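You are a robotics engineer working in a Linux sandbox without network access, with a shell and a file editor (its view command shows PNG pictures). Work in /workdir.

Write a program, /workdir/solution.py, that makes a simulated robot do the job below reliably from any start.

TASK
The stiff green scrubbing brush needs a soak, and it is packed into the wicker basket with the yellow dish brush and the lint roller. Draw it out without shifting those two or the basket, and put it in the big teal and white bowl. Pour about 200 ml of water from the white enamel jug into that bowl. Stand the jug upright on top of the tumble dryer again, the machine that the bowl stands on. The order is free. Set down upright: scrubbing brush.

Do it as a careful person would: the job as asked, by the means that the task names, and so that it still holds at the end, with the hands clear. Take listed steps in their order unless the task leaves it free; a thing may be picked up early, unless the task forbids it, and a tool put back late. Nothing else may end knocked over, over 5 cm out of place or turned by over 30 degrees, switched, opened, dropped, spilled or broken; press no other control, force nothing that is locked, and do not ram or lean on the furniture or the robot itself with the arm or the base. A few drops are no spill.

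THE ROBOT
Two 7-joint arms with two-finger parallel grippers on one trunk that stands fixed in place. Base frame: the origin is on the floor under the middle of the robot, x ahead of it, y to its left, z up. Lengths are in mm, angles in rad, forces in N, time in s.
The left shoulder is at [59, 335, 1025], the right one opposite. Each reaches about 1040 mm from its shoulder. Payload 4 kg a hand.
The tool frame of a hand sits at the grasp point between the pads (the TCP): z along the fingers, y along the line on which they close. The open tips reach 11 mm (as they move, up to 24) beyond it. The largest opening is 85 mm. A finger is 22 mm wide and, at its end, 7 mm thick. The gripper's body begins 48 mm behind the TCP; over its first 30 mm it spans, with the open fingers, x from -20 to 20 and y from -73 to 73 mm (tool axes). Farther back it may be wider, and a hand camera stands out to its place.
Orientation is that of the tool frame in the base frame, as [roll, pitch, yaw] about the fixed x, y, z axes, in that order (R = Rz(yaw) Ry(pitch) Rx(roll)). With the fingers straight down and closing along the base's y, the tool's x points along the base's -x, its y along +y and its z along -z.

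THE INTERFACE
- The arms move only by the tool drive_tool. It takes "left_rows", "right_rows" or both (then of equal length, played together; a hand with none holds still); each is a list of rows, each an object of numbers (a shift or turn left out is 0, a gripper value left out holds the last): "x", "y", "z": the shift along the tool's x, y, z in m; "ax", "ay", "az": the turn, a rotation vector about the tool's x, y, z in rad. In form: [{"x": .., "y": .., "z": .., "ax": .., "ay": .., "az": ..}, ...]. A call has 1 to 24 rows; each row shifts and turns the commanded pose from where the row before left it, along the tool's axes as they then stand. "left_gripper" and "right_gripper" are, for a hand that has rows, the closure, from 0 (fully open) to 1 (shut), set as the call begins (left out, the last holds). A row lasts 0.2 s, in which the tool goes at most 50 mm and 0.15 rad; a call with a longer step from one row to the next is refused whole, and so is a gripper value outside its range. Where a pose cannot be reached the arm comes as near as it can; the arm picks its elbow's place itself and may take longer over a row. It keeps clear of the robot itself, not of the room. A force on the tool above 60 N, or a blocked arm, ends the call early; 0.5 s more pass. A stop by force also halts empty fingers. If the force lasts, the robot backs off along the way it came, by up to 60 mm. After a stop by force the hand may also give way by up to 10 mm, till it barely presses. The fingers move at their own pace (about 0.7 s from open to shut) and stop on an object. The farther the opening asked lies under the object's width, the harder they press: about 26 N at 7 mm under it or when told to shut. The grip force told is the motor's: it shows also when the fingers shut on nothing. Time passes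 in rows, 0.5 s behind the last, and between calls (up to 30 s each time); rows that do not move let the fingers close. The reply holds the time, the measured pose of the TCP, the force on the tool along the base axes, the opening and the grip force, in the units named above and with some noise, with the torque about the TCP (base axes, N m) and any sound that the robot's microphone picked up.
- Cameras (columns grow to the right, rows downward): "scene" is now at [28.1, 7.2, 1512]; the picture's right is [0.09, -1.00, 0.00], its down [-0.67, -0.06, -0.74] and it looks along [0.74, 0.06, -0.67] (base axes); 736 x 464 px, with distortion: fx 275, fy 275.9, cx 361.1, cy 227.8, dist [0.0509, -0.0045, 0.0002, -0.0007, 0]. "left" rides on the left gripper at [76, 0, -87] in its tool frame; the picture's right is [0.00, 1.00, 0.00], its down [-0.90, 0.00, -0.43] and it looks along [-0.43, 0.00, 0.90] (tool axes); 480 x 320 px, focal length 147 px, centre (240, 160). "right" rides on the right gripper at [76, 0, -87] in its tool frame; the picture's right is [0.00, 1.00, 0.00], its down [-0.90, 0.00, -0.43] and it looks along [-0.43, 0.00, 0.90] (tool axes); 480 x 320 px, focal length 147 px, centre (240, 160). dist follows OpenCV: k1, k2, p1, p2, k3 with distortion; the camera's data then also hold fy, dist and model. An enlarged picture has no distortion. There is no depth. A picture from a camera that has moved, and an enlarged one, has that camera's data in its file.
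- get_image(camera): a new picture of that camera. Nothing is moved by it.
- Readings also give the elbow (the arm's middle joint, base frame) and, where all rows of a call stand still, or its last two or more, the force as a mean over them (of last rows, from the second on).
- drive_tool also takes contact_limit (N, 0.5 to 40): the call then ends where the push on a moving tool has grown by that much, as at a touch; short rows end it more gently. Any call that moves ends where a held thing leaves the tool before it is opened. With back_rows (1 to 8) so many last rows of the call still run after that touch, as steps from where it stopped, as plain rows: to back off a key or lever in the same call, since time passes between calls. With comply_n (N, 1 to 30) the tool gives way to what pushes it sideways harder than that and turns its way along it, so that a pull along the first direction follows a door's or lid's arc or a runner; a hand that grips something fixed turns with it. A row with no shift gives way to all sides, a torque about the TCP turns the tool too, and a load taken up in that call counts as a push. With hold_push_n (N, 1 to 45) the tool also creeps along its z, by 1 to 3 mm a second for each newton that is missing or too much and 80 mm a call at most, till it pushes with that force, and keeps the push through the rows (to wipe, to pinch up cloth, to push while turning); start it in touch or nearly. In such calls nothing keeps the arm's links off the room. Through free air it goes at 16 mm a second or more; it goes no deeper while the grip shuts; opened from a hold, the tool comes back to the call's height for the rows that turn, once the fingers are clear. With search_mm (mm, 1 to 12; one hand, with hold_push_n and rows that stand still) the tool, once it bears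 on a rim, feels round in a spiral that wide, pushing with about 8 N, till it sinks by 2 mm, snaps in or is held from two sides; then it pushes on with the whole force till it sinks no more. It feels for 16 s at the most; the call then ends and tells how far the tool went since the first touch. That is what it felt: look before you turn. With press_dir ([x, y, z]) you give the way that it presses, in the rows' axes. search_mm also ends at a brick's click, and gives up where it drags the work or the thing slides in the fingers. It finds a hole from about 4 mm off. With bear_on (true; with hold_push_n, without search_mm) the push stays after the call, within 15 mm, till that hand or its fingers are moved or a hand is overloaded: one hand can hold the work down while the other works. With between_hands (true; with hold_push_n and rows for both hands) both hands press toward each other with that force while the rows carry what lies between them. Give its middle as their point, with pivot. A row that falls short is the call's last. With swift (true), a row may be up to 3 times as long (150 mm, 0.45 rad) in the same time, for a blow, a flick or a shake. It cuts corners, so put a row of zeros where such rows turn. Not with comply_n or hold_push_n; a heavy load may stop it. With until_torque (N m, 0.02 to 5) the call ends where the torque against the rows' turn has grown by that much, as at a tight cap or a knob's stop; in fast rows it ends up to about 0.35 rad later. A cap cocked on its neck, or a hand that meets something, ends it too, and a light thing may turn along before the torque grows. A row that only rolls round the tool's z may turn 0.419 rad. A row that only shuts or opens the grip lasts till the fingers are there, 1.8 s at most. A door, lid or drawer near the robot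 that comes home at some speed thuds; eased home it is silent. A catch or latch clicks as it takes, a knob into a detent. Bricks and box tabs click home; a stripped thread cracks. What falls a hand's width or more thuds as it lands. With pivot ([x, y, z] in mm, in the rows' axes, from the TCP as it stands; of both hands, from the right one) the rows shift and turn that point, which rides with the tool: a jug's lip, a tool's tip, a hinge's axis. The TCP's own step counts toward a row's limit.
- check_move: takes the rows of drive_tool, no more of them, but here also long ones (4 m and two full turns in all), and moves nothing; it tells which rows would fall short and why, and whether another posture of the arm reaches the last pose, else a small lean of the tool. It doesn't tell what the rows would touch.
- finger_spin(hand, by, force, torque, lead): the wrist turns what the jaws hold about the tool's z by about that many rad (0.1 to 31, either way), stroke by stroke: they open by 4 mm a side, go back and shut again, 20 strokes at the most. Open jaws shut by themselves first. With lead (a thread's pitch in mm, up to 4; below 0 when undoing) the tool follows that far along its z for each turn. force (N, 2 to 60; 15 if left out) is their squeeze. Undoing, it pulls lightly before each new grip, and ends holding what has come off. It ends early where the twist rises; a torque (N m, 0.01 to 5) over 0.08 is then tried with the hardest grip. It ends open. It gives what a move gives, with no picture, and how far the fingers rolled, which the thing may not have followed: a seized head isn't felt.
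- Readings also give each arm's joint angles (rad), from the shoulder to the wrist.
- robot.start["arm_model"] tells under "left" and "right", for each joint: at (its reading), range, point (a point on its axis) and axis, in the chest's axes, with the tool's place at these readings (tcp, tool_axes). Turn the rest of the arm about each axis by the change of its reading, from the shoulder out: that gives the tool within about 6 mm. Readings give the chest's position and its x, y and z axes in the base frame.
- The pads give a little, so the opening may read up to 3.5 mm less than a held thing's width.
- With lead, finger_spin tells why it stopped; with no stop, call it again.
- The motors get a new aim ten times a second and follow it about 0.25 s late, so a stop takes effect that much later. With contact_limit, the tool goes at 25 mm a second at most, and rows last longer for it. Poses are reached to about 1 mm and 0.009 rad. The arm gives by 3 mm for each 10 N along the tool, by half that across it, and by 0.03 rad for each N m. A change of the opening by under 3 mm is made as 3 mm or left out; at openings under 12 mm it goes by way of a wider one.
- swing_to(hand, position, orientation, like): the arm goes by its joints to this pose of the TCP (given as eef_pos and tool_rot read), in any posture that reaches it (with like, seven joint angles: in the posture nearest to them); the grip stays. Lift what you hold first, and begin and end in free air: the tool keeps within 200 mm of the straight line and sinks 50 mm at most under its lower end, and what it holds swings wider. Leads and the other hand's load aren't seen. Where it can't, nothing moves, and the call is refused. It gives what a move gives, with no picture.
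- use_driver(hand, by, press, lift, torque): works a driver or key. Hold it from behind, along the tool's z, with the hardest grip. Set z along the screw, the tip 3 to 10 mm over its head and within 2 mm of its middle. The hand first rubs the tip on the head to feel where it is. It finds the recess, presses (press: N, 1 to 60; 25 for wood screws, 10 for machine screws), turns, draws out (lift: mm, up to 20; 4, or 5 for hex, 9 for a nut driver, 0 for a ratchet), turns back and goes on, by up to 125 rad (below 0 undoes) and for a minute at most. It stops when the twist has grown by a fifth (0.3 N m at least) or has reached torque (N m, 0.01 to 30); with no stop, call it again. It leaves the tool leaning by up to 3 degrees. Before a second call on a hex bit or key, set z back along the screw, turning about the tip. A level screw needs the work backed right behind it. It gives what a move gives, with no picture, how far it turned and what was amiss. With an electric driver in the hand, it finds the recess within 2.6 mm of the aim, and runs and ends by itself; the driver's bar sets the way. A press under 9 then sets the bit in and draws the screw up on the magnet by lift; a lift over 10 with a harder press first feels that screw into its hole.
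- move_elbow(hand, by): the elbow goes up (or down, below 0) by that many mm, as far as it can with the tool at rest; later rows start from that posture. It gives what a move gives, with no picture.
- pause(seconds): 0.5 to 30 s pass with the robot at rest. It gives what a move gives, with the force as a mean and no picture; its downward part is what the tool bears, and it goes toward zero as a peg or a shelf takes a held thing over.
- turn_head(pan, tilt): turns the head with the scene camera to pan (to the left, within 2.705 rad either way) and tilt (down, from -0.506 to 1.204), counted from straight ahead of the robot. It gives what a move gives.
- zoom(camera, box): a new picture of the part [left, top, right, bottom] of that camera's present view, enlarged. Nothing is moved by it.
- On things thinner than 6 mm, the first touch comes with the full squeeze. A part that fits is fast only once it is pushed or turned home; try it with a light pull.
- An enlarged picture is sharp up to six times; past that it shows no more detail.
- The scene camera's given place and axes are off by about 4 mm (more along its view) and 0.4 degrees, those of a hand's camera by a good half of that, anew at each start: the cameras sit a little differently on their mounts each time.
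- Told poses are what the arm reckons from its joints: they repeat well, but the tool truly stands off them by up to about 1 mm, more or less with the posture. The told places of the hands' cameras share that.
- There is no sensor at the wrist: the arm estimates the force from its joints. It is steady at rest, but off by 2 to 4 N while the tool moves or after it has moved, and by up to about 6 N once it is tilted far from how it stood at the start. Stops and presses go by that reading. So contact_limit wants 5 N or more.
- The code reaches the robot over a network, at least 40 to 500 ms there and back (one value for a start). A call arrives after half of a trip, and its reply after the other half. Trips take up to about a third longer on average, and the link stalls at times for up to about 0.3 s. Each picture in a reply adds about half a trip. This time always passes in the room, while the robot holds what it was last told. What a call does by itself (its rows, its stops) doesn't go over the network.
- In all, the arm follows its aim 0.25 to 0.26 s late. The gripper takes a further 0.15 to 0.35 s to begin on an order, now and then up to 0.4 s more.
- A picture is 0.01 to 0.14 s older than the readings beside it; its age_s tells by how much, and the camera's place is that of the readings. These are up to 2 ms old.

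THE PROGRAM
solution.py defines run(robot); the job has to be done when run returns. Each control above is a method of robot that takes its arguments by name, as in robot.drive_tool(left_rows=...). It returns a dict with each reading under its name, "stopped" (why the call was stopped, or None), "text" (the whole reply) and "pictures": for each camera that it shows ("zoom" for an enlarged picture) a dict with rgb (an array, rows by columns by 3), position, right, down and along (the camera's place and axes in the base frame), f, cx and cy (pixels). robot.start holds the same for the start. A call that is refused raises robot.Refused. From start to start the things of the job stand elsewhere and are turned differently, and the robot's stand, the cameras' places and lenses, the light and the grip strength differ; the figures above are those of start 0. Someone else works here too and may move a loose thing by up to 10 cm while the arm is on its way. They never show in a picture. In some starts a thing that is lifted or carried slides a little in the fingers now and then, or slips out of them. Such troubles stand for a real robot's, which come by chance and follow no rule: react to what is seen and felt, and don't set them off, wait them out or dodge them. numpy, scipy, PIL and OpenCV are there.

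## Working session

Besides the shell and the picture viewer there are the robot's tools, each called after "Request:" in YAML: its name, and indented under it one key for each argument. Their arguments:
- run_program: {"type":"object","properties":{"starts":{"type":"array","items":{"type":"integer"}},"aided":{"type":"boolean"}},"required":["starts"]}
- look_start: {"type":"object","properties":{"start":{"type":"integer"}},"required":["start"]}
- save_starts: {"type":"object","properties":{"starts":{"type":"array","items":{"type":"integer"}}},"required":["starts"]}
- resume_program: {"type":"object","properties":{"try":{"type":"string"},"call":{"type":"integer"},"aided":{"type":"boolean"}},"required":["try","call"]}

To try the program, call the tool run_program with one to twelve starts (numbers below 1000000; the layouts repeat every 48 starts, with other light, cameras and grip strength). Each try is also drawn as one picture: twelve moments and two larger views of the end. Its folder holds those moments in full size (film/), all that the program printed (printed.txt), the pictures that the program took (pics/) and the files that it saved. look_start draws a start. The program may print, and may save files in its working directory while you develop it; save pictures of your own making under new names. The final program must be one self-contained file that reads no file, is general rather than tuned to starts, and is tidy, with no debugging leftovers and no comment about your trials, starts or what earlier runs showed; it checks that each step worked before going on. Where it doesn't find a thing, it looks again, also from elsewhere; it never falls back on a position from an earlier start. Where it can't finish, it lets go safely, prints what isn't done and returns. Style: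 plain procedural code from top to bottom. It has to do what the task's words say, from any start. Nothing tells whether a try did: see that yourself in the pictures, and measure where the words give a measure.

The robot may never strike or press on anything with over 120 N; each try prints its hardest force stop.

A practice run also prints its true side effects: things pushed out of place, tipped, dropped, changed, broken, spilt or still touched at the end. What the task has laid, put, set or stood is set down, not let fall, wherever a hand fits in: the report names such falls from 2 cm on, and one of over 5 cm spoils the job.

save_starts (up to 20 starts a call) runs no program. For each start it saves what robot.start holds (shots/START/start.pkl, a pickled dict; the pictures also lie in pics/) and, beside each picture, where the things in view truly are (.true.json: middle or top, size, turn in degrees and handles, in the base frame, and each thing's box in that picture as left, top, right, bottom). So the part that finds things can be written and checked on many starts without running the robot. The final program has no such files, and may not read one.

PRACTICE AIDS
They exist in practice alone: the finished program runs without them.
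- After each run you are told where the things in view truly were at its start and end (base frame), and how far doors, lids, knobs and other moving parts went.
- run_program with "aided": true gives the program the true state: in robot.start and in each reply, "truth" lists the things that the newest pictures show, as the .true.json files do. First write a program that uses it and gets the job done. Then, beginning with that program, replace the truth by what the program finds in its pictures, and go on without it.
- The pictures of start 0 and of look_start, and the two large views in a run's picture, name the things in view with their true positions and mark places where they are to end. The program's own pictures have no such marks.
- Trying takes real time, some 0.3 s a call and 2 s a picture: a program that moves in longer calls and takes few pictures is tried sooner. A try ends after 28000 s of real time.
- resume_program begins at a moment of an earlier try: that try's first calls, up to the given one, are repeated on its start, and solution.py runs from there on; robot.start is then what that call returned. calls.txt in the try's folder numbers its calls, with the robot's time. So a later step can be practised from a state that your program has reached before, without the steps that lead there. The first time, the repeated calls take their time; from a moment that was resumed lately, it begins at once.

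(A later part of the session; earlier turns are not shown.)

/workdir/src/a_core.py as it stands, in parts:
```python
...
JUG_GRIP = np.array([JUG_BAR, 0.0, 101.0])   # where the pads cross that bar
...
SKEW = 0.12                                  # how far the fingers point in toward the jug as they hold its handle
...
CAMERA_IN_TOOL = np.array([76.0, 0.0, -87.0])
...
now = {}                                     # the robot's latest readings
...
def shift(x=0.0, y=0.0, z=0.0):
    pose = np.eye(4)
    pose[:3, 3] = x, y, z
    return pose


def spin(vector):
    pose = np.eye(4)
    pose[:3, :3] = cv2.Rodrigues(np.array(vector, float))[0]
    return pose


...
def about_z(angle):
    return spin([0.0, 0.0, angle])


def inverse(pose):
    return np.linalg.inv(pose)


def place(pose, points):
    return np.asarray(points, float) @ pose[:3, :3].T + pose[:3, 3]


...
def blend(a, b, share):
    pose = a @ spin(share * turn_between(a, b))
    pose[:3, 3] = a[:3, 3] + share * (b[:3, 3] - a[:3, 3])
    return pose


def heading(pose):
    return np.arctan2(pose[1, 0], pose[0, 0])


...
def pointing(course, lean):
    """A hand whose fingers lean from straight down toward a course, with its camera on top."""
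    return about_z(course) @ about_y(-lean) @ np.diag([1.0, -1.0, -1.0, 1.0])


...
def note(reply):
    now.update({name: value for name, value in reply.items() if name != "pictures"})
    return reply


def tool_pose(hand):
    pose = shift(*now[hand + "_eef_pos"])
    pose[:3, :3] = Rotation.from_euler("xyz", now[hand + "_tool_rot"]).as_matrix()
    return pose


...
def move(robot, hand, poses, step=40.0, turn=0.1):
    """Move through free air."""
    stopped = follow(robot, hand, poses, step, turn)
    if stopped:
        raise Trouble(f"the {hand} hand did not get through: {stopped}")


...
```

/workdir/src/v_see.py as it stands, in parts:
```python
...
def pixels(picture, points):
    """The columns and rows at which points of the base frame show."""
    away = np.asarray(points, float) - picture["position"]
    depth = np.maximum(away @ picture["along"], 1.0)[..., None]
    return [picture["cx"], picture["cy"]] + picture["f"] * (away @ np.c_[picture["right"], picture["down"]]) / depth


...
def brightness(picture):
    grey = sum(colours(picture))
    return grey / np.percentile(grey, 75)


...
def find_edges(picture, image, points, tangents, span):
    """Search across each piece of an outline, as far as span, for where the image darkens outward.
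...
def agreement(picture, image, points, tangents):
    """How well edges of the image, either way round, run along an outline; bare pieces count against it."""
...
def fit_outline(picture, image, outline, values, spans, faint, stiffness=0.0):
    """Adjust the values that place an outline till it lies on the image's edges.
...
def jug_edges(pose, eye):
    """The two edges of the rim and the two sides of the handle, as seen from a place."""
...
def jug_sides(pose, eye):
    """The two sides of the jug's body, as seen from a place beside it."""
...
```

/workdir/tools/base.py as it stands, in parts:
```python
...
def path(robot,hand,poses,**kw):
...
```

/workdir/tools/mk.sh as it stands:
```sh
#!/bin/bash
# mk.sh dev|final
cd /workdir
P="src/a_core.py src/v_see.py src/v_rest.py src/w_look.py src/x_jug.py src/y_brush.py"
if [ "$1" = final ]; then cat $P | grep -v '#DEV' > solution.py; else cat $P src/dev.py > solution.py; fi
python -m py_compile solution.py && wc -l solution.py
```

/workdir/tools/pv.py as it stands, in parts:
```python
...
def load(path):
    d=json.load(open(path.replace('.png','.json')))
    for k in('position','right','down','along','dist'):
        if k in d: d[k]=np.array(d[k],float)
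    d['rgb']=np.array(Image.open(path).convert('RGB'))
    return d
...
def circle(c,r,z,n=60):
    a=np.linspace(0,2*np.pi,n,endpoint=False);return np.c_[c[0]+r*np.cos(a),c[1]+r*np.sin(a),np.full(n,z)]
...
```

View /workdir/runs/018_start25/film.png

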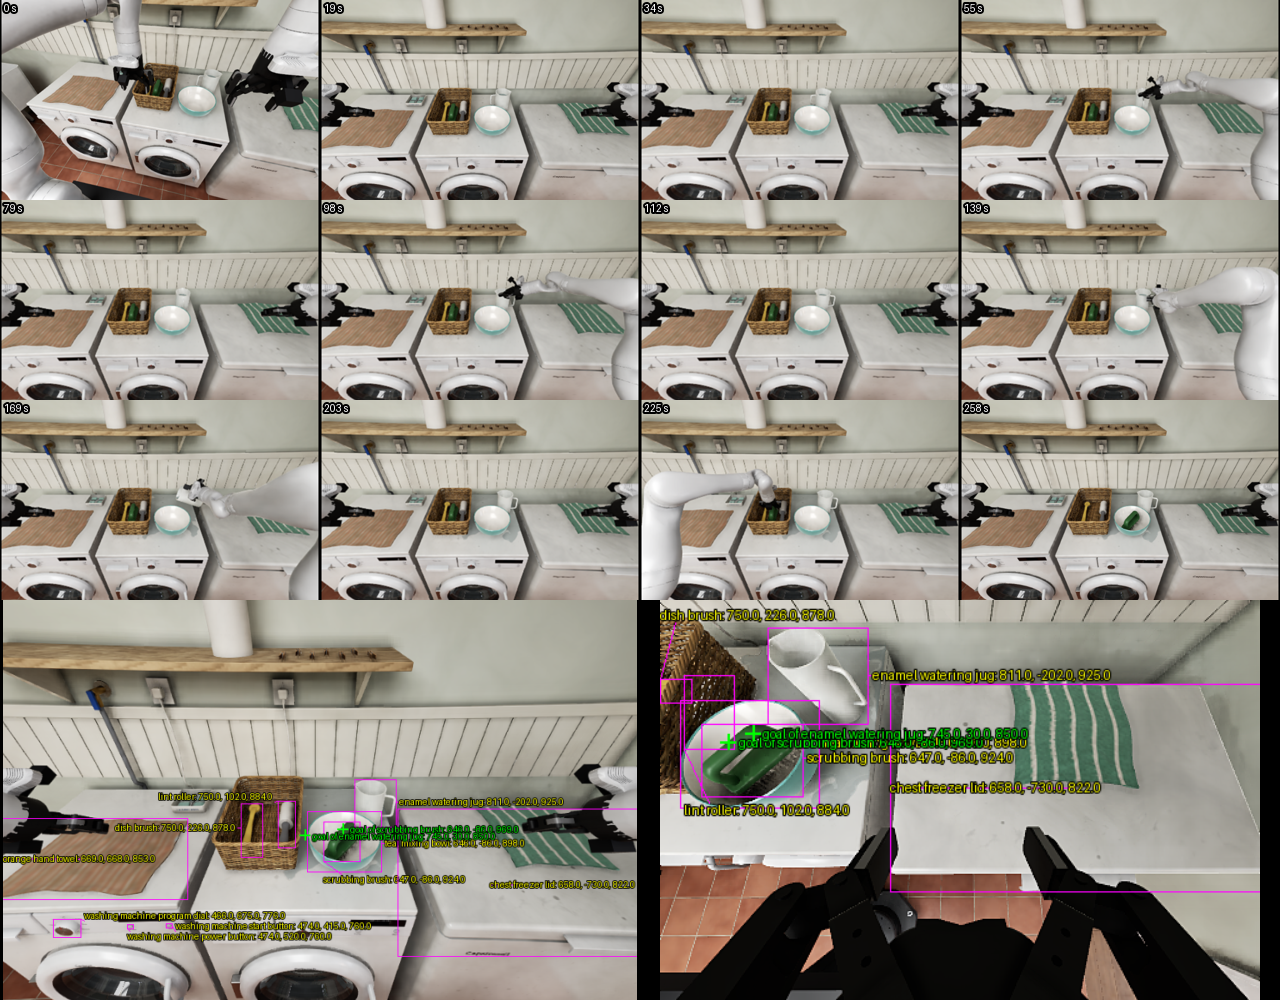

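```bash
cd /workdir/runs/018_start25 && ls; ls pics | grep png | tr '\n' ' '; cut -c1-150 calls.txt | sed -n 1,110p | awk '{$1=$1};1' | cut -c1-70 | paste - - | head -60
```

```text
calls.txt
film
film.png
pics
printed.txt
solution.py
000_left.png 000_right.png 000_scene.png 003_zoom.png 006_zoom.png 008_scene.png 009_zoom.png 011_zoom.png 014_zoom.png 021_zoom.png 033_zoom.png 041_zoom.png 053_zoom.png 062_zoom.png 064_zoom.png 066_zoom.png 070_zoom.png 073_zoom.png 075_zoom.png 076_zoom.png 079_zoom.png 081_zoom.png 083_zoom.png 090_zoom.png 099_zoom.png 103_zoom.png 109_zoom.png 111_zoom.png 113_zoom.png 119_zoom.png 121_zoom.png 124_zoom.png 133_zoom.png 1 8.0 s swing_to	2 8.2 s zoom
3 17.5 s swing_to	4 17.7 s zoom
5 19.1 s turn_head	6 19.3 s get_image
7 19.5 s zoom	8 24.0 s drive_tool
9 24.2 s zoom	10 26.6 s drive_tool
11 26.8 s zoom	12 30.8 s drive_tool
13 34.2 s swing_to	14 36.9 s drive_tool
15 41.5 s drive_tool	16 41.6 s zoom
17 44.5 s drive_tool	18 47.1 s drive_tool
19 51.5 s drive_tool	20 55.2 s drive_tool
21 58.0 s drive_tool	22 59.9 s drive_tool
23 63.1 s drive_tool	24 65.8 s drive_tool
25 65.9 s zoom	26 70.0 s drive_tool
27 78.7 s swing_to	28 81.2 s drive_tool
29 85.7 s drive_tool	30 85.9 s zoom
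31 88.7 s drive_tool	32 91.0 s drive_tool
33 94.5 s drive_tool	34 97.9 s drive_tool
35 100.0 s drive_tool	36 101.9 s drive_tool
37 105.1 s drive_tool	38 107.5 s drive_tool
39 107.7 s zoom	40 111.7 s drive_tool
41 121.8 s swing_to	42 125.4 s drive_tool
43 127.9 s drive_tool	44 130.8 s drive_tool
45 131.0 s zoom	46 133.5 s drive_tool
47 133.7 s zoom	48 136.3 s drive_tool
49 136.4 s zoom	50 139.0 s drive_tool
51 143.7 s drive_tool	52 143.9 s zoom
53 146.7 s drive_tool	54 146.8 s zoom
55 153.0 s drive_tool	56 153.1 s zoom
57 153.8 s zoom	58 157.3 s drive_tool
59 157.5 s zoom	60 161.8 s drive_tool
61 162.0 s zoom	62 164.9 s drive_tool
63 165.0 s zoom	64 169.2 s pause
65 174.5 s drive_tool	66 179.5 s drive_tool
67 181.2 s drive_tool	68 181.3 s zoom
69 186.7 s drive_tool	70 188.3 s drive_tool
71 190.6 s drive_tool	72 192.8 s drive_tool
73 194.3 s drive_tool	74 196.6 s drive_tool
75 199.2 s drive_tool	76 199.4 s zoom
77 203.1 s drive_tool	78 206.2 s drive_tool
79 206.3 s zoom	80 209.6 s drive_tool
81 211.9 s swing_to	82 214.0 s drive_tool
83 217.9 s drive_tool	84 218.1 s zoom
85 221.1 s drive_tool	86 221.2 s zoom
87 223.8 s drive_tool	88 223.9 s zoom
89 225.4 s drive_tool	90 227.6 s drive_tool
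91 230.7 s drive_tool	92 234.1 s drive_tool
93 234.3 s zoom	94 235.6 s drive_tool
95 235.8 s zoom	96 237.6 s drive_tool
97 237.7 s zoom	98 240.1 s drive_tool
99 243.2 s drive_tool	100 245.0 s drive_tool
101 247.2 s drive_tool	102 249.3 s drive_tool
103 251.0 s drive_tool	104 253.4 s drive_tool
105 253.6 s zoom	106 258.0 s drive_tool
```

```bash
cd /workdir/runs/018_start25 && python - <<'E'
import cv2, numpy as np
names="053 062 066 070 073 075 076 079 081 083 090 099".split()
ims=[]
for n in names:
    im=cv2.imread(f'pics/{n}_zoom.png'); s=min(400/im.shape[1],300/im.shape[0]); im=cv2.resize(im,None,fx=s,fy=s,interpolation=cv2.INTER_AREA)
    c=np.zeros((300,400,3),np.uint8); c[:im.shape[0],:im.shape[1]]=im; cv2.putText(c,n,(5,20),0,0.7,(0,255,255),2); ims.append(c)
cv2.imwrite('/tmp/m.png',np.vstack([np.hstack(ims[i:i+4]) for i in (0,4,8)]))
E
cat pics/075_zoom.json | head -c 700; ls film
```

```text
{"position": [689.8, -208.7, 1213.1], "right": [0.5909, -0.6567, 0.4685], "down": [-0.4965, -0.7539, -0.4304], "along": [0.6358, 0.0217, -0.7716], "f": 173.3, "cx": 282.4, "cy": 131.8, "age_s": 0.034}00_0s.png
01_19s.png
02_34s.png
03_55s.png
04_79s.png
05_98s.png
06_112s.png
07_139s.png
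08_169s.png
09_203s.png
10_225s.png
11_258s.png
```

View /tmp/m.png

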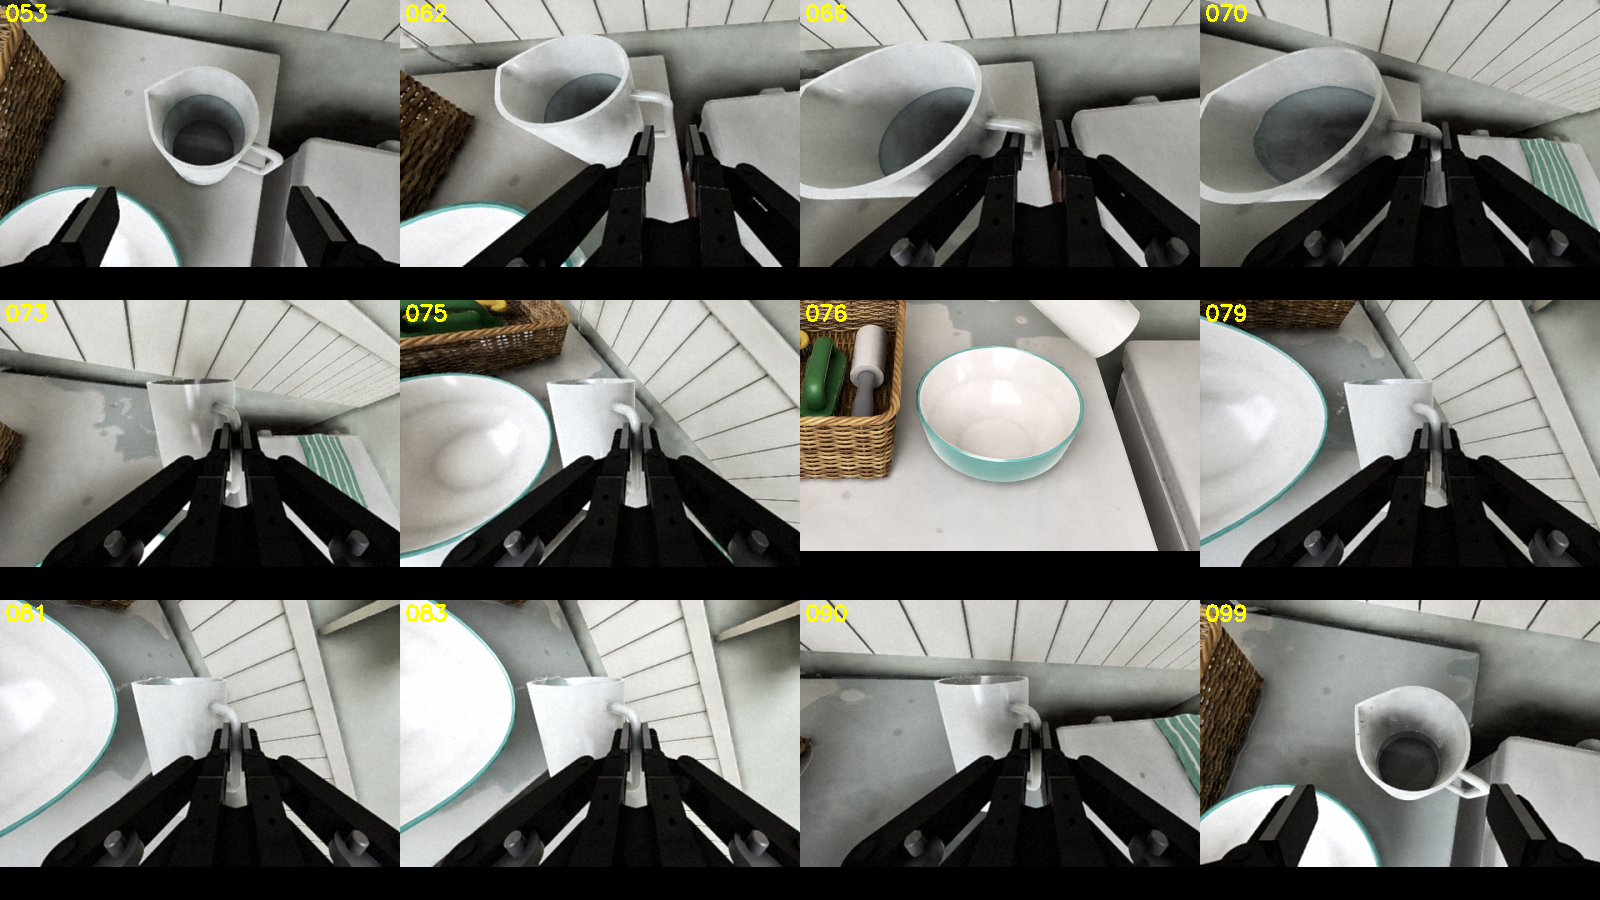

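```bash
cd /workdir && cp solution.py src/final_018.txt && tools/mk.sh dev && cat tools/lg.sh && cd runs/018_start25 && python - <<'E'
import json, numpy as np
np.set_printoptions(precision=2,suppress=True)
for n in "066 070 073 075 079 081 083 090".split():
    j=json.load(open(f'pics/{n}_zoom.json'))
    r,d,a=[np.array(j[k]) for k in ('right','down','along')]
    x=-0.9*d-0.43*a; z=-0.43*d+0.9*a
    print(n, np.array(j['position'])-76*x+87*z,'y',r,'z',z)
E
```

```text
1290 solution.py
#!/bin/bash
# compact log: $1 run folder
grep -v ' shot ' runs/$1/log.txt | sed -e 's/ q \[.*//; s/\.0\b//g; s/\. / /g; s/\.\]/]/g; s/,//g; s/  */ /g'
066 [ 809.39 -256.48  955.22] y [-0.11 -0.99  0.  ] z [ 0.83 -0.1  -0.54]
070 [ 825.44 -193.06 1031.38] y [-0.09 -0.87  0.48] z [ 0.77 -0.36 -0.52]
073 [ 813.03 -184.53 1119.81] y [-0.15 -0.88  0.46] z [ 0.75 -0.4  -0.52]
075 [ 744.97 -229.66 1114.13] y [ 0.59 -0.66  0.47] z [ 0.79  0.34 -0.51]
079 [ 737.02 -219.01 1101.88] y [ 0.48 -0.51  0.71] z [ 0.87  0.24 -0.42]
081 [ 726.42 -205.31 1101.66] y [ 0.38 -0.39  0.84] z [ 0.92  0.17 -0.34]
083 [ 722.77 -201.58 1102.55] y [ 0.35 -0.35  0.87] z [ 0.93  0.15 -0.32]
090 [ 813.41 -225.29 1016.68] y [-0.18 -0.96  0.22] z [ 0.8  -0.27 -0.54]
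```

Request:
run_program:
  starts: [25]
  aided: true

```text
start 25: the program ran to its end; ended at 276 s after 111 calls; force stops 0; side effects: none; picture: runs/019_start25/film.png
truly, at the start (base frame, mm): scrubbing brush middle [747.0, 166.0, 900.0], turned 0.0 degrees; teal mixing bowl middle [648.0, -86.0, 898.0], turned 0.0 degrees; enamel watering jug middle [836.0, -162.0, 925.0], turned 96.0 degrees; tumble dryer top top [745.0, 30.0, 850.0], turned -90.0 degrees; dish brush middle [750.0, 226.0, 878.0], turned 0.0 degrees; lint roller middle [750.0, 102.0, 884.0], turned 0.0 degrees; tumble dryer water tank middle [528.0, 218.0, 768.0], slid to 0.0 (shut 0.0, open 200.0); tumble dryer program dial middle [446.0, 35.0, 776.0], turned to 0.0 degrees (shut 0.0, open 315.0); wicker basket middle [750.0, 166.0, 915.0], turned 0.0 degrees
truly, at the end (base frame, mm): scrubbing brush middle [650.0, -86.0, 924.0], turned -36.0 degrees; teal mixing bowl middle [648.0, -86.0, 898.0], turned 0.0 degrees; enamel watering jug middle [838.0, -188.0, 925.0], turned -98.0 degrees; tumble dryer top top [745.0, 30.0, 850.0], turned -90.0 degrees; dish brush middle [750.0, 226.0, 878.0], turned 0.0 degrees; lint roller middle [750.0, 102.0, 884.0], turned 0.0 degrees; washing machine power button middle [474.0, 520.0, 760.0], slid to -0.0 (shut 0.0, open 2.0); washing machine start button middle [474.0, 415.0, 760.0], slid to -0.0 (shut 0.0, open 2.0); orange hand towel middle [669.0, 668.0, 853.0], its own corners [[515.0, 883.0, 853.0], [517.0, 479.0, 854.0], [810.0, 464.0, 859.0], [810.0, 867.0, 857.0]], 100% lying open; washing machine program dial middle [466.0, 675.0, 776.0], turned to 0.0 degrees (shut 0.0, open 315.0); chest freezer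 lid middle [658.0, -730.0, 822.0], turned to -0.0 degrees (shut 0.0, open 80.0); tumble dryer water tank middle [528.0, 218.0, 768.0], slid to 0.0 (shut 0.0, open 200.0); tumble dryer start button middle [454.0, -225.0, 760.0], slid to -0.0 (shut 0.0, open 2.0)
truly, parts that move: tumble dryer water tank slides from 0 (shut) to 200 (open) mm: 0 at the start, 0 to 0 on the way, 0 at the end; tumble dryer program dial turns from 0 (shut) to 315 (open) degrees: 0 at the start, 0 to 0 on the way, 0 at the end; washing machine start button slides from 0 (shut) to 2 (open) mm: -0 at the start, -0 to -0 on the way, -0 at the end; washing machine program dial turns from 0 (shut) to 315 (open) degrees: 0 at the start, 0 to 0 on the way, 0 at the end; chest freezer lid turns from 0 (shut) to 80 (open) degrees: -0 at the start, -0 to -0 on the way, -0 at the end; tumble dryer start button slides from 0 (shut) to 2 (open) mm: -0 at the start, -0 to -0 on the way, -0 at the end; washing machine power button slides from 0 (shut) to 2 (open) mm: -0 at the start, -0 to -0 on the way, -0 at the end; tumble dryer power button slides from 0 (shut) to 2 (open) mm: -0 at the start, -0 to -0 on the way, -0 at the end
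About 187 ml are poured, and the jug stands on the dryer.
The scrubbing brush stands in the bowl.
```

```bash
cd /workdir && tools/lg.sh 019_start25 | grep -A22 "take_handle" | tail -32 | cut -c1-170; cat > solution.py <<'E'
import numpy as np
def run(robot):
    s=robot.start
    print(s['text'][:1500])
    for k in range(2):
        for cam in ('scene','right'):
            r=robot.get_image(camera=cam)
            for t in r.get('truth',[]):
                if 'jug' in t['name']: print(cam,t)
        r=robot.pause(seconds=1.0)
        print({k:v for k,v in r.items() if k.startswith('right')})
E
```

```text
 130.5 take_handle r [ 750 -192 1090] err 0 0.000 F [-1.7 1.8 1] w 25.7 0.1
 133.6 take_handle r [ 770 -253 986] err 1.3 0.008 F [-1.2 2 2.4] w 25.7 0
 133.6 seen jug [ 835 -188 925] y-99 t0 sup 90.51 TRUE [835 -188 925] y-100 t0 
 136.2 take_handle r [ 792 -256 970] err 1.2 0.005 F [-1.7 0.4 1.8] w 25.7 0.2
 136.2 seen jug [ 835 -188 925] y-98 t0 sup 86.46 TRUE [835 -188 925] y-100 t0 
 139 take_handle r [ 817 -256 956] err 0.5 0.008 F [-1.6 1.2 1.4] w 25.7 0
 139 seen jug [ 835 -188 925] y-99 t0 sup 71.93 TRUE [835 -188 925] y-100 t0 
 141.7 take_handle r [ 817 -256 956] err 0 0.000 F [-0.8 3.7 2] w 8.9 44.7
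 146.3 carry_jug r [ 829 -192 1030] err 1.2 0.012 F [-1.1 1.3 -7.1] w 8.9 44.8
 146.3 seen held [ 843 -149 970] y-96 t29.4 sup 168.66 TRUE [842 -149 970] y-100 t30 slip [ 2 3.8 -0.2] [ 0.7 -0.5 3.2]
 149.3 carry_jug r [ 816 -185 1120] err 0.4 0.008 F [-0.8 2.1 -6.8] w 8.9 45.1
 149.3 seen held [ 834 -142 1061] y-99 t28 sup 133.47 TRUE [833 -142 1060] y-103 t28 slip [ 2 3.8 -0.2] [ 0.7 -0.5 3.2]
 155.1 carry_jug r [ 746 -231 1116] err 0.9 0.004 F [-1.9 0.8 -7.4] w 8.9 45
 155.1 seen held [ 726 -188 1056] y-53 t28.4 sup 156.97 TRUE [725 -189 1056] y-55 t29 slip [1.8 2.5 0.5] [ 0.4 -0.7 1.8]
 155.1 seen bowl [648 -90 851] y0 t0 sup 0.89 TRUE [648 -86 898] y0 t0 
 158.8 carry_jug r [ 739 -219 1105] err 0.9 0.006 F [-1.3 0.6 -8.5] w 8.9 44.7
 158.8 seen held [ 730 -193 1034] y-52 t46.4 sup 166.60 TRUE [730 -195 1034] y-54 t47 slip [1.8 2.5 0.5] [ 0.4 -0.7 1.8]
 164 carry_jug r [ 729 -206 1102] err 0.9 0.006 F [-1.1 1.1 -5.3] w 8.9 45.1
 164 seen held [ 729 -192 1027] y-51 t58.3 sup 169.06 TRUE [729 -194 1027] y-54 t58 slip [1.8 2.5 0.5] [ 0.4 -0.7 1.8]
 167 carry_jug r [ 725 -202 1103] err 0.5 0.004 F [-0.8 0.6 -4.9] w 8.9 44.7
 167 seen held [ 728 -191 1028] y-52 t61 sup 171.42 TRUE [727 -192 1028] y-55 t61 slip [1.8 2.5 0.5] [ 0.4 -0.7 1.8]
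 171.2 model keeps 381
 177.1 stand_jug r [ 779 -212 1115] err 1.7 0.006 F [-1.9 1.4 -5.7] w 8.9 45
 182.7 stand_jug r [ 820 -225 1010] err 1.1 0.006 F [0.1 2 -5.1] w 8.9 45
 182.7 seen held [ 837 -169 961] y-103 t14.1 sup 185.58 TRUE [838 -169 960] y-102 t14 slip [ 2.1 -2.5 -2.9] [-2.4 -1.1 -1.8]
 187.8 stand_jug r [ 820 -255 958] err 0.5 0.004 F [-1.3 1.4 -3.8] w 8.9 45
 190.6 leave_handle r [ 820 -255 958] err 0 0.000 F [-0.9 1.1 1.3] w 22.1 0
 192.9 leave_handle r [ 772 -254 986] err 0.3 0.002 F [-1.2 1.7 0.9] w 22.1 0.1
 195.1 leave_handle r [ 772 -254 1055] err 0.5 0.005 F [0.6 2.5 0.6] w 22.1 0
 196.4 retire r [ 770 -254 1059] err 1.4 0.002 F [-1.2 0.9 1.8] w 22.1 0
```

Request:
resume_program:
  try: "018_start25"
  call: 53
  aided: true

```text
start 25: the program ran to its end; ended at 154 s after 6 calls; force stops 0; side effects: watering jug tipped; spilled 55 ml or g; watering jug is still touched; something was spilt; picture: runs/020_start25/film.png
truly, at the start (base frame, mm): scrubbing brush middle [747.0, 166.0, 900.0], turned 0.0 degrees; teal mixing bowl middle [648.0, -86.0, 898.0], turned 0.0 degrees; enamel watering jug middle [836.0, -162.0, 925.0], turned 96.0 degrees; tumble dryer top top [745.0, 30.0, 850.0], turned -90.0 degrees; dish brush middle [750.0, 226.0, 878.0], turned 0.0 degrees; lint roller middle [750.0, 102.0, 884.0], turned 0.0 degrees; tumble dryer water tank middle [528.0, 218.0, 768.0], slid to 0.0 (shut 0.0, open 200.0); tumble dryer program dial middle [446.0, 35.0, 776.0], turned to 0.0 degrees (shut 0.0, open 315.0); wicker basket middle [750.0, 166.0, 915.0], turned 0.0 degrees
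truly, at the end (base frame, mm): scrubbing brush middle [747.0, 166.0, 900.0], turned 0.0 degrees; teal mixing bowl middle [648.0, -86.0, 898.0], turned 0.0 degrees; enamel watering jug middle [843.0, -187.0, 1040.0], turned -165.0 degrees; tumble dryer top top [745.0, 30.0, 850.0], turned -90.0 degrees; dish brush middle [750.0, 226.0, 878.0], turned 0.0 degrees; lint roller middle [750.0, 102.0, 884.0], turned 0.0 degrees; clothes peg middle [886.0, -155.0, 1387.0], turned 0.0 degrees; clothes peg middle [886.0, -74.0, 1387.0], turned 0.0 degrees; clothes peg middle [941.0, -114.0, 1387.0], turned 0.0 degrees; clothes peg middle [941.0, -33.0, 1387.0], turned 0.0 degrees; clothes peg middle [886.0, 8.0, 1387.0], turned 0.0 degrees; tumble dryer cord middle [1007.0, 104.0, 1018.0]; washing machine power button middle [474.0, 520.0, 760.0], slid to -0.0 (shut 0.0, open 2.0); washing machine start button middle [474.0, 415.0, 760.0], slid to -0.0 (shut 0.0, open 2.0); clothes peg middle [941.0, 48.0, 1387.0], turned 0.0 degrees; tumble dryer plug middle [1024.0, 110.0, 1250.0], turned -90.0 degrees
truly, parts that move: tumble dryer water tank slides from 0 (shut) to 200 (open) mm: 0 at the start, 0 to 0 on the way, 0 at the end; tumble dryer program dial turns from 0 (shut) to 315 (open) degrees: 0 at the start, 0 to 0 on the way, 0 at the end; washing machine start button slides from 0 (shut) to 2 (open) mm: -0 at the start, -0 to -0 on the way, -0 at the end; washing machine program dial turns from 0 (shut) to 315 (open) degrees: 0 at the start, 0 to 0 on the way, 0 at the end; chest freezer lid turns from 0 (shut) to 80 (open) degrees: -0 at the start, -0 to -0 on the way, -0 at the end; tumble dryer start button slides from 0 (shut) to 2 (open) mm: -0 at the start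, -0 to -0 on the way, -0 at the end; tumble dryer power button slides from 0 (shut) to 2 (open) mm: -0 at the start, -0 to -0 on the way, -0 at the end; washing machine power button slides from 0 (shut) to 2 (open) mm: -0 at the start, -0 to -0 on the way, -0 at the end
time: 149.9
left_eef_pos: [470.2, 480.1, 1130.0]
left_tool_rot: [3.14, -0.7, 0.0]
left_force: [1.2, 1.1, -0.8]
left_wrist_torque: [-0.32, 0.2, -0.19]
left_width: 85.1
left_gripper_force: 0.1
left_joint angles: [-2.817, 0.14, -2.257, 1.906, -0.382, 0.761, 0.792]
left_elbow: [3.9, 331.9, 1441.9]
right_eef_pos: [813.9, -185.4, 1119.4]
right_tool_rot: [2.421, -0.805, 0.393]
right_force: [-0.7, 1.8, -8.1]
right_wrist_torque: [-0.56, 0.11, -0.61]
right_width: 8.9
right_gripper_force: 45.0
right_joint angles: [0.401, 0.728, -0.161, 1.038, 1.15, 1.014, -0.887]
right_elbow: [318.9, -226.0, 1339.1]
right joints allow a turn about the tool's z of: [2.269, -4.014]
chest position: [0.3, -0.0, 1024.9]
chest axes: [[1.0, 0.0, -0.0002], [0.0, 1.0, 0.0], [0.0002, 0.0, 1.0]]
head pan, tilt: [-0.002, 0.618]
scene {'name': 'enamel watering jug', 'centre': [844.0, -186.0, 1039.0], 'size': [149.0, 100.0, 150.0], 'yaw': -165.0, 'tilt': 51, 'foot_top_z': [934.0, 1145.0]}
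right {'name': 'enamel watering jug', 'centre': [843.0, -187.0, 1039.0], 'size': [149.0, 100.0, 150.0], 'yaw': -165.0, 'tilt': 51, 'foot_top_z': [934.0, 1145.0]}
{'right_eef_pos': [813.5, -185.3, 1119.7], 'right_tool_rot': [2.421, -0.805, 0.394], 'right_force': [-0.7, 1.2, -6.8], 'right_mean force': [-0.67, 1.16, -6.79], 'right_wrist_torque': [-0.47, 0.21, -0.46], 'right_width': 8.9, 'right_gripper_force': 44.6, 'right_joint angles': [0.401, 0.726, -0.161, 1.042, 1.152, 1.014, -0.887], 'right_elbow': [318.9, -225.9, 1340.1]}
scene {'name': 'enamel watering jug', 'centre': [843.0, -187.0, 1040.0], 'size': [149.0, 100.0, 150.0], 'yaw': -165.0, 'tilt': 51, 'foot_top_z': [934.0, 1145.0]}
right {'name': 'enamel watering jug', 'centre': [843.0, -187.0, 1040.0], 'size': [149.0, 100.0, 150.0], 'yaw': -165.0, 'tilt': 51, 'foot_top_z': [934.0, 1145.0]}
{'right_eef_pos': [813.5, -185.3, 1119.7], 'right_tool_rot': [2.421, -0.805, 0.394], 'right_force': [-0.7, 1.1, -6.9], 'right_mean force': [-0.64, 1.15, -6.83], 'right_wrist_torque': [-0.47, 0.22, -0.44], 'right_width': 8.9, 'right_gripper_force': 45.4, 'right_joint angles': [0.401, 0.726, -0.161, 1.042, 1.15, 1.014, -0.887], 'right_elbow': [318.9, -225.9, 1340.1]}
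```

```bash
cd /workdir && cat src/a_core.py | grep -v '#DEV' > solution.py && cat >> solution.py <<'E'

def tell(robot):
    r=note(robot.get_image(camera='right'))
    for t in r.get('truth',[]):
        if 'jug' in t['name']: print(now['time'], tool_pose('right')[:3,3].round(), t['centre'], t['yaw'], t['tilt'], now['right_width'], now['right_gripper_force'], now['right_force'], now['right_wrist_torque'])
def run(robot):
    note(robot.start)
    tell(robot)
    a=tool_pose('right')
    b=shift(813.5,-185.3,1119.7); b[:3,:3]=Rotation.from_euler('xyz',[2.421,-0.805,0.394]).as_matrix()
    for k in range(1,7):
        move(robot,'right',[blend(a,b,k/6)],15,0.05)
        tell(robot)
    for k in range(2):
        note(robot.pause(seconds=2.0)); tell(robot)
E
```

```text
(no output)
```

Request:
resume_program:
  try: "018_start25"
  call: 52
  aided: true

```text
start 25: the program ran to its end; ended at 164 s after 17 calls; force stops 0; side effects: watering jug tipped; spilled 43 ml or g; watering jug is still touched; something was spilt; picture: runs/021_start25/film.png
truly, at the start (base frame, mm): scrubbing brush middle [747.0, 166.0, 900.0], turned 0.0 degrees; teal mixing bowl middle [648.0, -86.0, 898.0], turned 0.0 degrees; enamel watering jug middle [836.0, -162.0, 925.0], turned 96.0 degrees; tumble dryer top top [745.0, 30.0, 850.0], turned -90.0 degrees; dish brush middle [750.0, 226.0, 878.0], turned 0.0 degrees; lint roller middle [750.0, 102.0, 884.0], turned 0.0 degrees; tumble dryer water tank middle [528.0, 218.0, 768.0], slid to 0.0 (shut 0.0, open 200.0); tumble dryer program dial middle [446.0, 35.0, 776.0], turned to 0.0 degrees (shut 0.0, open 315.0); wicker basket middle [750.0, 166.0, 915.0], turned 0.0 degrees
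truly, at the end (base frame, mm): scrubbing brush middle [747.0, 166.0, 900.0], turned 0.0 degrees; teal mixing bowl middle [648.0, -86.0, 898.0], turned 0.0 degrees; enamel watering jug middle [846.0, -181.0, 1042.0], turned -158.0 degrees; tumble dryer top top [745.0, 30.0, 850.0], turned -90.0 degrees; dish brush middle [750.0, 226.0, 878.0], turned 0.0 degrees; lint roller middle [750.0, 102.0, 884.0], turned 0.0 degrees; clothes peg middle [886.0, -155.0, 1387.0], turned 0.0 degrees; clothes peg middle [886.0, -74.0, 1387.0], turned 0.0 degrees; clothes peg middle [941.0, -114.0, 1387.0], turned 0.0 degrees; clothes peg middle [941.0, -33.0, 1387.0], turned 0.0 degrees; clothes peg middle [886.0, 8.0, 1387.0], turned 0.0 degrees; tumble dryer cord middle [1007.0, 104.0, 1018.0]; washing machine power button middle [474.0, 520.0, 760.0], slid to -0.0 (shut 0.0, open 2.0); washing machine start button middle [474.0, 415.0, 760.0], slid to -0.0 (shut 0.0, open 2.0); clothes peg middle [941.0, 48.0, 1387.0], turned 0.0 degrees; tumble dryer plug middle [1024.0, 110.0, 1250.0], turned -90.0 degrees
truly, parts that move: tumble dryer water tank slides from 0 (shut) to 200 (open) mm: 0 at the start, 0 to 0 on the way, 0 at the end; tumble dryer program dial turns from 0 (shut) to 315 (open) degrees: 0 at the start, 0 to 0 on the way, 0 at the end; washing machine start button slides from 0 (shut) to 2 (open) mm: -0 at the start, -0 to -0 on the way, -0 at the end; washing machine program dial turns from 0 (shut) to 315 (open) degrees: 0 at the start, 0 to 0 on the way, 0 at the end; chest freezer lid turns from 0 (shut) to 80 (open) degrees: -0 at the start, -0 to -0 on the way, -0 at the end; tumble dryer start button slides from 0 (shut) to 2 (open) mm: -0 at the start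, -0 to -0 on the way, -0 at the end; tumble dryer power button slides from 0 (shut) to 2 (open) mm: -0 at the start, -0 to -0 on the way, -0 at the end; washing machine power button slides from 0 (shut) to 2 (open) mm: -0 at the start, -0 to -0 on the way, -0 at the end
147.2 [ 825. -194. 1030.] [841.0, -152.0, 971.0] -103.0 29 8.9 44.6 [-1.3, 1.3, -8.6] [-0.9, 0.11, -0.33]
149.0 [ 823. -192. 1046.] [840.0, -150.0, 986.0] -104.0 29 8.9 44.8 [-0.9, 0.5, -7.4] [-0.8, 0.17, -0.44]
151.3 [ 822. -192. 1060.] [839.0, -150.0, 999.0] -105.0 29 8.9 44.4 [-1.0, 1.8, -7.9] [-0.85, 0.1, -0.58]
153.0 [ 818. -189. 1075.] [836.0, -147.0, 1015.0] -105.0 29 8.9 44.4 [-0.9, 1.8, -8.3] [-0.88, 0.07, -0.61]
154.9 [ 817. -188. 1090.] [849.0, -185.0, 1011.0] -157.0 48 8.9 44.4 [-2.8, 1.8, -7.4] [-0.57, 0.1, -0.37]
156.6 [ 815. -187. 1104.] [847.0, -184.0, 1025.0] -157.0 47 8.9 44.6 [-1.7, 1.2, -7.2] [-0.36, 0.15, -0.43]
158.3 [ 814. -185. 1121.] [846.0, -180.0, 1042.0] -158.0 47 8.9 44.7 [-0.8, 1.2, -7.4] [-0.56, 0.31, -0.57]
161.2 [ 814. -185. 1120.] [846.0, -181.0, 1042.0] -158.0 47 8.9 44.8 [-1.3, 0.3, -8.4] [-0.63, 0.14, -0.44]
164.1 [ 814. -185. 1120.] [846.0, -181.0, 1042.0] -158.0 47 8.9 44.2 [-1.4, 0.2, -8.4] [-0.62, 0.13, -0.43]
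```

```bash
cd /workdir && cat src/a_core.py | grep -v '#DEV' > solution.py && cat >> solution.py <<'E'

def tell(robot):
    r=note(robot.get_image(camera='right'))
    for t in r.get('truth',[]):
        if 'jug' in t['name']: print(now['time'], tool_pose('right')[:3,3].round(), t['centre'], t['yaw'], t['tilt'], now['right_width'], now['right_gripper_force'], now['right_force'], now['right_wrist_torque'])
def run(robot):
    note(robot.start)
    tell(robot)
    a=tool_pose('right')
    for k in range(3):
        note(robot.pause(seconds=5.0)); tell(robot)
    for k in range(3):
        move(robot,'right',[shift(z=15)@a, a, shift(z=15)@a, a],15,0.05); tell(robot)
    for k in range(1,10):
        move(robot,'right',[shift(z=30+6*k)@a],4,0.05)
        tell(robot)
E
```

```text
(no output)
```

Request:
resume_program:
  try: "018_start25"
  call: 52
  aided: true

```text
start 25: the program ran to its end; ended at 189 s after 31 calls; force stops 0; side effects: watering jug tipped; spilled 46 ml or g; watering jug is still touched; something was spilt; picture: runs/022_start25/film.png
truly, at the start (base frame, mm): scrubbing brush middle [747.0, 166.0, 900.0], turned 0.0 degrees; teal mixing bowl middle [648.0, -86.0, 898.0], turned 0.0 degrees; enamel watering jug middle [836.0, -162.0, 925.0], turned 96.0 degrees; tumble dryer top top [745.0, 30.0, 850.0], turned -90.0 degrees; dish brush middle [750.0, 226.0, 878.0], turned 0.0 degrees; lint roller middle [750.0, 102.0, 884.0], turned 0.0 degrees; tumble dryer water tank middle [528.0, 218.0, 768.0], slid to 0.0 (shut 0.0, open 200.0); tumble dryer program dial middle [446.0, 35.0, 776.0], turned to 0.0 degrees (shut 0.0, open 315.0); wicker basket middle [750.0, 166.0, 915.0], turned 0.0 degrees
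truly, at the end (base frame, mm): scrubbing brush middle [747.0, 166.0, 900.0], turned 0.0 degrees; teal mixing bowl middle [648.0, -86.0, 898.0], turned 0.0 degrees; enamel watering jug middle [853.0, -187.0, 1035.0], turned -152.0 degrees; tumble dryer top top [745.0, 30.0, 850.0], turned -90.0 degrees; dish brush middle [750.0, 226.0, 878.0], turned 0.0 degrees; lint roller middle [750.0, 102.0, 884.0], turned 0.0 degrees; clothes peg middle [886.0, -155.0, 1387.0], turned 0.0 degrees; clothes peg middle [886.0, -74.0, 1387.0], turned 0.0 degrees; clothes peg middle [941.0, -114.0, 1387.0], turned 0.0 degrees; clothes peg middle [941.0, -33.0, 1387.0], turned 0.0 degrees; clothes peg middle [886.0, 8.0, 1387.0], turned 0.0 degrees; tumble dryer cord middle [1007.0, 104.0, 1018.0]; washing machine power button middle [474.0, 520.0, 760.0], slid to -0.0 (shut 0.0, open 2.0); washing machine start button middle [474.0, 415.0, 760.0], slid to -0.0 (shut 0.0, open 2.0); tumble dryer plug middle [1024.0, 110.0, 1250.0], turned -90.0 degrees; clothes peg middle [941.0, 48.0, 1387.0], turned 0.0 degrees
truly, parts that move: tumble dryer water tank slides from 0 (shut) to 200 (open) mm: 0 at the start, 0 to 0 on the way, 0 at the end; tumble dryer program dial turns from 0 (shut) to 315 (open) degrees: 0 at the start, 0 to 0 on the way, 0 at the end; washing machine power button slides from 0 (shut) to 2 (open) mm: -0 at the start, -0 to -0 on the way, -0 at the end; washing machine start button slides from 0 (shut) to 2 (open) mm: -0 at the start, -0 to -0 on the way, -0 at the end; washing machine program dial turns from 0 (shut) to 315 (open) degrees: 0 at the start, 0 to 0 on the way, 0 at the end
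147.2 [ 825. -193. 1030.] [841.0, -152.0, 971.0] -103.0 29 8.9 45.1 [-1.3, 1.3, -8.6] [-0.9, 0.11, -0.33]
153.2 [ 825. -194. 1031.] [841.0, -152.0, 971.0] -103.0 29 8.9 44.8 [-0.8, 1.3, -7.8] [-0.86, 0.13, -0.37]
159.2 [ 825. -194. 1031.] [841.0, -152.0, 971.0] -103.0 29 8.9 44.6 [-0.8, 1.2, -7.9] [-0.85, 0.14, -0.34]
165.1 [ 825. -194. 1031.] [841.0, -152.0, 971.0] -103.0 29 8.9 45.0 [-0.9, 1.3, -7.9] [-0.86, 0.12, -0.34]
167.2 [ 825. -193. 1030.] [841.0, -152.0, 970.0] -103.0 29 8.9 44.9 [-1.7, 0.6, -8.0] [-0.78, 0.04, -0.34]
169.5 [ 825. -194. 1031.] [841.0, -152.0, 970.0] -103.0 29 8.9 44.4 [-1.4, 1.2, -6.9] [-0.78, 0.19, -0.19]
171.8 [ 825. -192. 1031.] [841.0, -151.0, 970.0] -103.0 29 8.9 44.1 [-0.1, 1.3, -6.5] [-0.73, 0.28, -0.46]
174.9 [ 825. -194. 1066.] [841.0, -152.0, 1005.0] -103.0 30 8.9 45.0 [-0.8, 2.8, -8.7] [-0.86, 0.18, -0.67]
176.6 [ 825. -193. 1073.] [841.0, -152.0, 1010.0] -104.0 30 8.9 44.6 [-0.8, 1.6, -8.0] [-0.81, 0.07, -0.52]
178.4 [ 825. -193. 1078.] [841.0, -153.0, 1015.0] -104.0 30 8.9 44.7 [-1.8, 1.7, -6.8] [-0.92, 0.12, -0.53]
180.1 [ 825. -193. 1084.] [853.0, -186.0, 1006.0] -152.0 50 8.9 44.2 [-1.1, 1.0, -7.5] [-0.47, 0.45, -0.4]
181.8 [ 824. -193. 1091.] [852.0, -186.0, 1012.0] -152.0 50 8.9 44.8 [-1.6, 1.5, -7.6] [-0.56, 0.12, -0.48]
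183.6 [ 826. -193. 1097.] [854.0, -186.0, 1017.0] -152.0 50 8.9 44.9 [-0.7, 1.1, -6.9] [-0.39, 0.24, -0.54]
185.6 [ 824. -194. 1102.] [852.0, -188.0, 1022.0] -152.0 50 8.9 44.9 [-1.6, 2.2, -7.9] [-0.59, 0.04, -0.56]
187.3 [ 825. -193. 1108.] [852.0, -187.0, 1029.0] -152.0 50 8.9 44.7 [-1.9, 1.9, -7.2] [-0.62, 0.12, -0.62]
189.0 [ 825. -193. 1114.] [853.0, -187.0, 1035.0] -152.0 50 8.9 44.7 [-1.0, 1.5, -7.7] [-0.42, 0.16, -0.62]
```

```bash
cd /workdir && tools/mk.sh dev && cat tools/lib.py | head -40 && cat > /tmp/h1.py <<'E'
import sys, json, time, cv2, numpy as np, os
os.chdir('/tmp'); sys.path.insert(0,'/workdir')
import solution as S
from solution import *
def load(n):
    j=json.load(open(f'/workdir/runs/018_start25/pics/{n}_zoom.json'))
    p={k:np.array(v) for k,v in j.items()}; p['rgb']=cv2.imread(f'/workdir/runs/018_start25/pics/{n}_zoom.png')[...,::-1].copy()
    r,d,a=p['right'],p['down'],p['along']
    s,c=0.4305,0.9026
    x=-c*d-s*a; z=-s*d+c*a
    T=np.eye(4); T[:3,:3]=Rotation.from_matrix(np.c_[x,r,z]).as_matrix(); T[:3,3]=p['position']-T[:3,:3]@CAMERA_IN_TOOL
    return p,T
grip=shift(*JUG_GRIP) @ pointing(np.pi / 2 + SKEW, 1.0) @ shift(z=-8.0)
if __name__=='__main__':
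  ims=[]
  for n in ('070','073','075','081','090'):
    p,T=load(n); exp=T@inverse(grip); image,eye=brightness(p),p['position']
    t=time.time()
    def pose(v): return exp @ shift(*(JUG_GRIP+v[3:])) @ spin([v[0],v[1],0]) @ about_z(v[2]) @ shift(*-JUG_GRIP)
    def outline(v): return np.hstack([jug_edges(pose(v),eye),jug_sides(pose(v),eye)])
    G=[np.array([-r,0,s,0,y,z]) for r in np.arange(-0.2,1.05,0.1) for s in np.arange(-1.4,0.35,0.1) for y,z in((0,0),(8,-6),(15,-12))]
    C=np.array([find_edges(p,image,*outline(g),5.0)[2] for g in G]); sc=(C/np.hypot(C,0.04)).sum(axis=1)
    fits=[fit_outline(p,image,outline,G[i],(8.0,6.0,4.0,2.5,1.5),0.03,np.array([3,3,3,1,0.3,0.3])) for i in np.argsort(-sc)[:8]]
    fits.sort(key=lambda f:-f[1].sum())
    print(n,round(time.time()-t,1))
    for v,b in fits[:4]:
        P=pose(v); print('  ',np.degrees(v[:3]),v[3:],round(b.sum()),round(agreement(p,image,*outline(v))),place(P,[14,0,75]),round(np.degrees(heading(P))),round(np.degrees(np.arccos(P[2,2]))))
    im=cv2.resize(p['rgb'][...,::-1],None,fx=1.5,fy=1.5).copy()
    pts,tg=outline(fits[0][0])
    for u in pixels(p,pts[np.abs(tg).sum(1)>0])*1.5: cv2.circle(im,(int(u[0]),int(u[1])),1,(0,0,255),-1)
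    ims.append(im[:400,:600])
  cv2.imwrite('/tmp/m.png',np.hstack([ims[1],ims[3]]))
E
python /tmp/h1.py
```

```text
1290 solution.py
import sys, numpy as np, cv2, time
sys.path.insert(0, '/workdir/tools')
from ds import *
from sheet import sheet
import types
def build(*names):
    m = types.ModuleType('m'); src = ''.join(open(f'/workdir/src/{n}.py').read() for n in names)
    exec(compile(src, 'm', 'exec'), m.__dict__); return m
def truejug(m, s):
    t = s['truth']['enamel watering jug']
    return m.shift(*t['centre'][:2], 850) @ m.about_z(np.radians(t['yaw'])) @ m.shift(-14)
def toolpose(m, s, hand):
    m.now.update(s['now']); return m.tool_pose(hand)
def dots(m, pic, points, scale=1, col=(255,0,0), im=None, ok=None):
    if im is None: im = cv2.resize(pic['rgb'], None, fx=scale, fy=scale, interpolation=cv2.INTER_CUBIC)
    for k, (u, v) in enumerate(m.pixels(pic, points) * scale):
        if abs(u) < 1e4 and abs(v) < 1e4:
            c = col if ok is None or ok[k] < 0.5 else (0, 255, 0)
            cv2.circle(im, (int(u), int(v)), 1, c, -1)
    return im
np.set_printoptions(precision=1, suppress=True, linewidth=220)
import glob
def runs(pattern): return sorted(glob.glob('/workdir/runs/' + pattern), key=lambda p: (p.split('/')[-1][:3], int(p.split('start')[-1])))
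def load_run(m, folder, hands=('right',)):
    """all shots of a run with the hand cameras corrected"""
    L = shots(folder + '/shot_*.pkl'); err = {}
    for hand, tags in (('right', ('jugtop',)), ('left', ('brushwide', 'brushtop'))):
        for s in L:
            if hand in hands and hand not in err and any(t in s['path'] for t in tags):
                e = m.camera_error(s['pic'], toolpose(m, s, hand))
                if e is not None: err[hand] = e
    for s in L:
        s['tag'] = s['path'].split('_')[-1][:-4]; s['start'] = folder.split('start')[-1]
        for hand in err:
            tool = toolpose(m, s, hand)
            if np.linalg.norm(s['pic']['position'] - m.place(tool, m.CAMERA_IN_TOOL)) < 10:
                s['pic']['position'] = s['pic']['position'] + tool[:3, :3] @ err[hand]
    return L
def truebrush(m, s):
    t = s['truth']['scrubbing brush']
070 1.2
   [ 1.1 -0.9 -5.8] [ 2.3 -7.9 -1.3] 161 77 [ 841.8 -152.3  969.9] -110 30
   [ 1.2 -0.6  3.6] [ 2.2  5.9 -1.4] 160 74 [ 844.3 -152.5  969.7] -100 29
   [ 1.1 -0.6  3.5] [ 2.3  5.8 -1.4] 160 74 [ 844.2 -152.5  969.8] -100 29
   [ 1.1 -0.6  3.5] [ 2.3  5.8 -1.4] 159 74 [ 844.2 -152.6  969.8] -100 29
073 1.3
   [-42.4  -5.6 -42.2] [  1.3   7.4 -11.9] 141 88 [ 844.5 -185.2 1034.6] -158 52
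   [-42.4  -5.6 -42.2] [  1.2   7.5 -11.9] 141 87 [ 844.6 -185.2 1034.4] -158 52
   [-42.4  -5.6 -42.2] [  1.2   7.4 -11.8] 140 87 [ 844.6 -185.2 1034.5] -158 52
   [-42.4  -5.6 -42.2] [  1.3   7.4 -11.9] 139 87 [ 844.5 -185.2 1034.5] -158 52
075 1.3
   [-42.2  -5.8 -41.2] [  1.6   8.8 -13.1] 126 98 [ 766.7 -205.2 1028.2] -105 52
   [-42.1  -5.8 -41.2] [  1.7   8.9 -13.2] 125 99 [ 766.7 -205.1 1028.1] -105 52
   [-61.6  -0.6  17.1] [ -1.2  16.  -16.6] 95 15 [ 706.8 -191.4 1067.5] -47 65
   [-58.7  -0.8  17.9] [-0.6 10.2 -7.2] 87 17 [ 699.6 -192.6 1075.2] -46 62
081 1.3
   [-43.1  -7.4 -36.6] [ 0.4  5.7 -1.6] 122 85 [ 760.6 -209.1 1027.2] -145 71
   [-43.1  -7.4 -36.6] [ 0.5  5.4 -1.6] 120 85 [ 760.5 -209.3 1027.3] -145 71
   [-43.1  -7.4 -36.6] [ 0.5  5.5 -1.6] 119 85 [ 760.6 -209.2 1027.3] -146 71
   [-43.1  -7.4 -36.6] [ 0.5  5.5 -1.5] 119 85 [ 760.5 -209.2 1027.3] -145 71
090 1.3
   [-39.7  -5.2 -36.6] [ 1.6  6.  -9.7] 152 97 [ 850.3 -199.1  941.7] -141 43
   [-39.7  -5.2 -36.5] [ 1.6  6.1 -9.7] 151 96 [ 850.4 -199.1  941.6] -141 43
   [-39.6  -5.1 -36.6] [ 1.6  5.9 -9.7] 151 97 [ 850.3 -199.1  941.7] -141 43
   [-39.7  -5.2 -36.5] [ 1.6  6.  -9.7] 151 97 [ 850.4 -199.1  941.7] -141 43
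```

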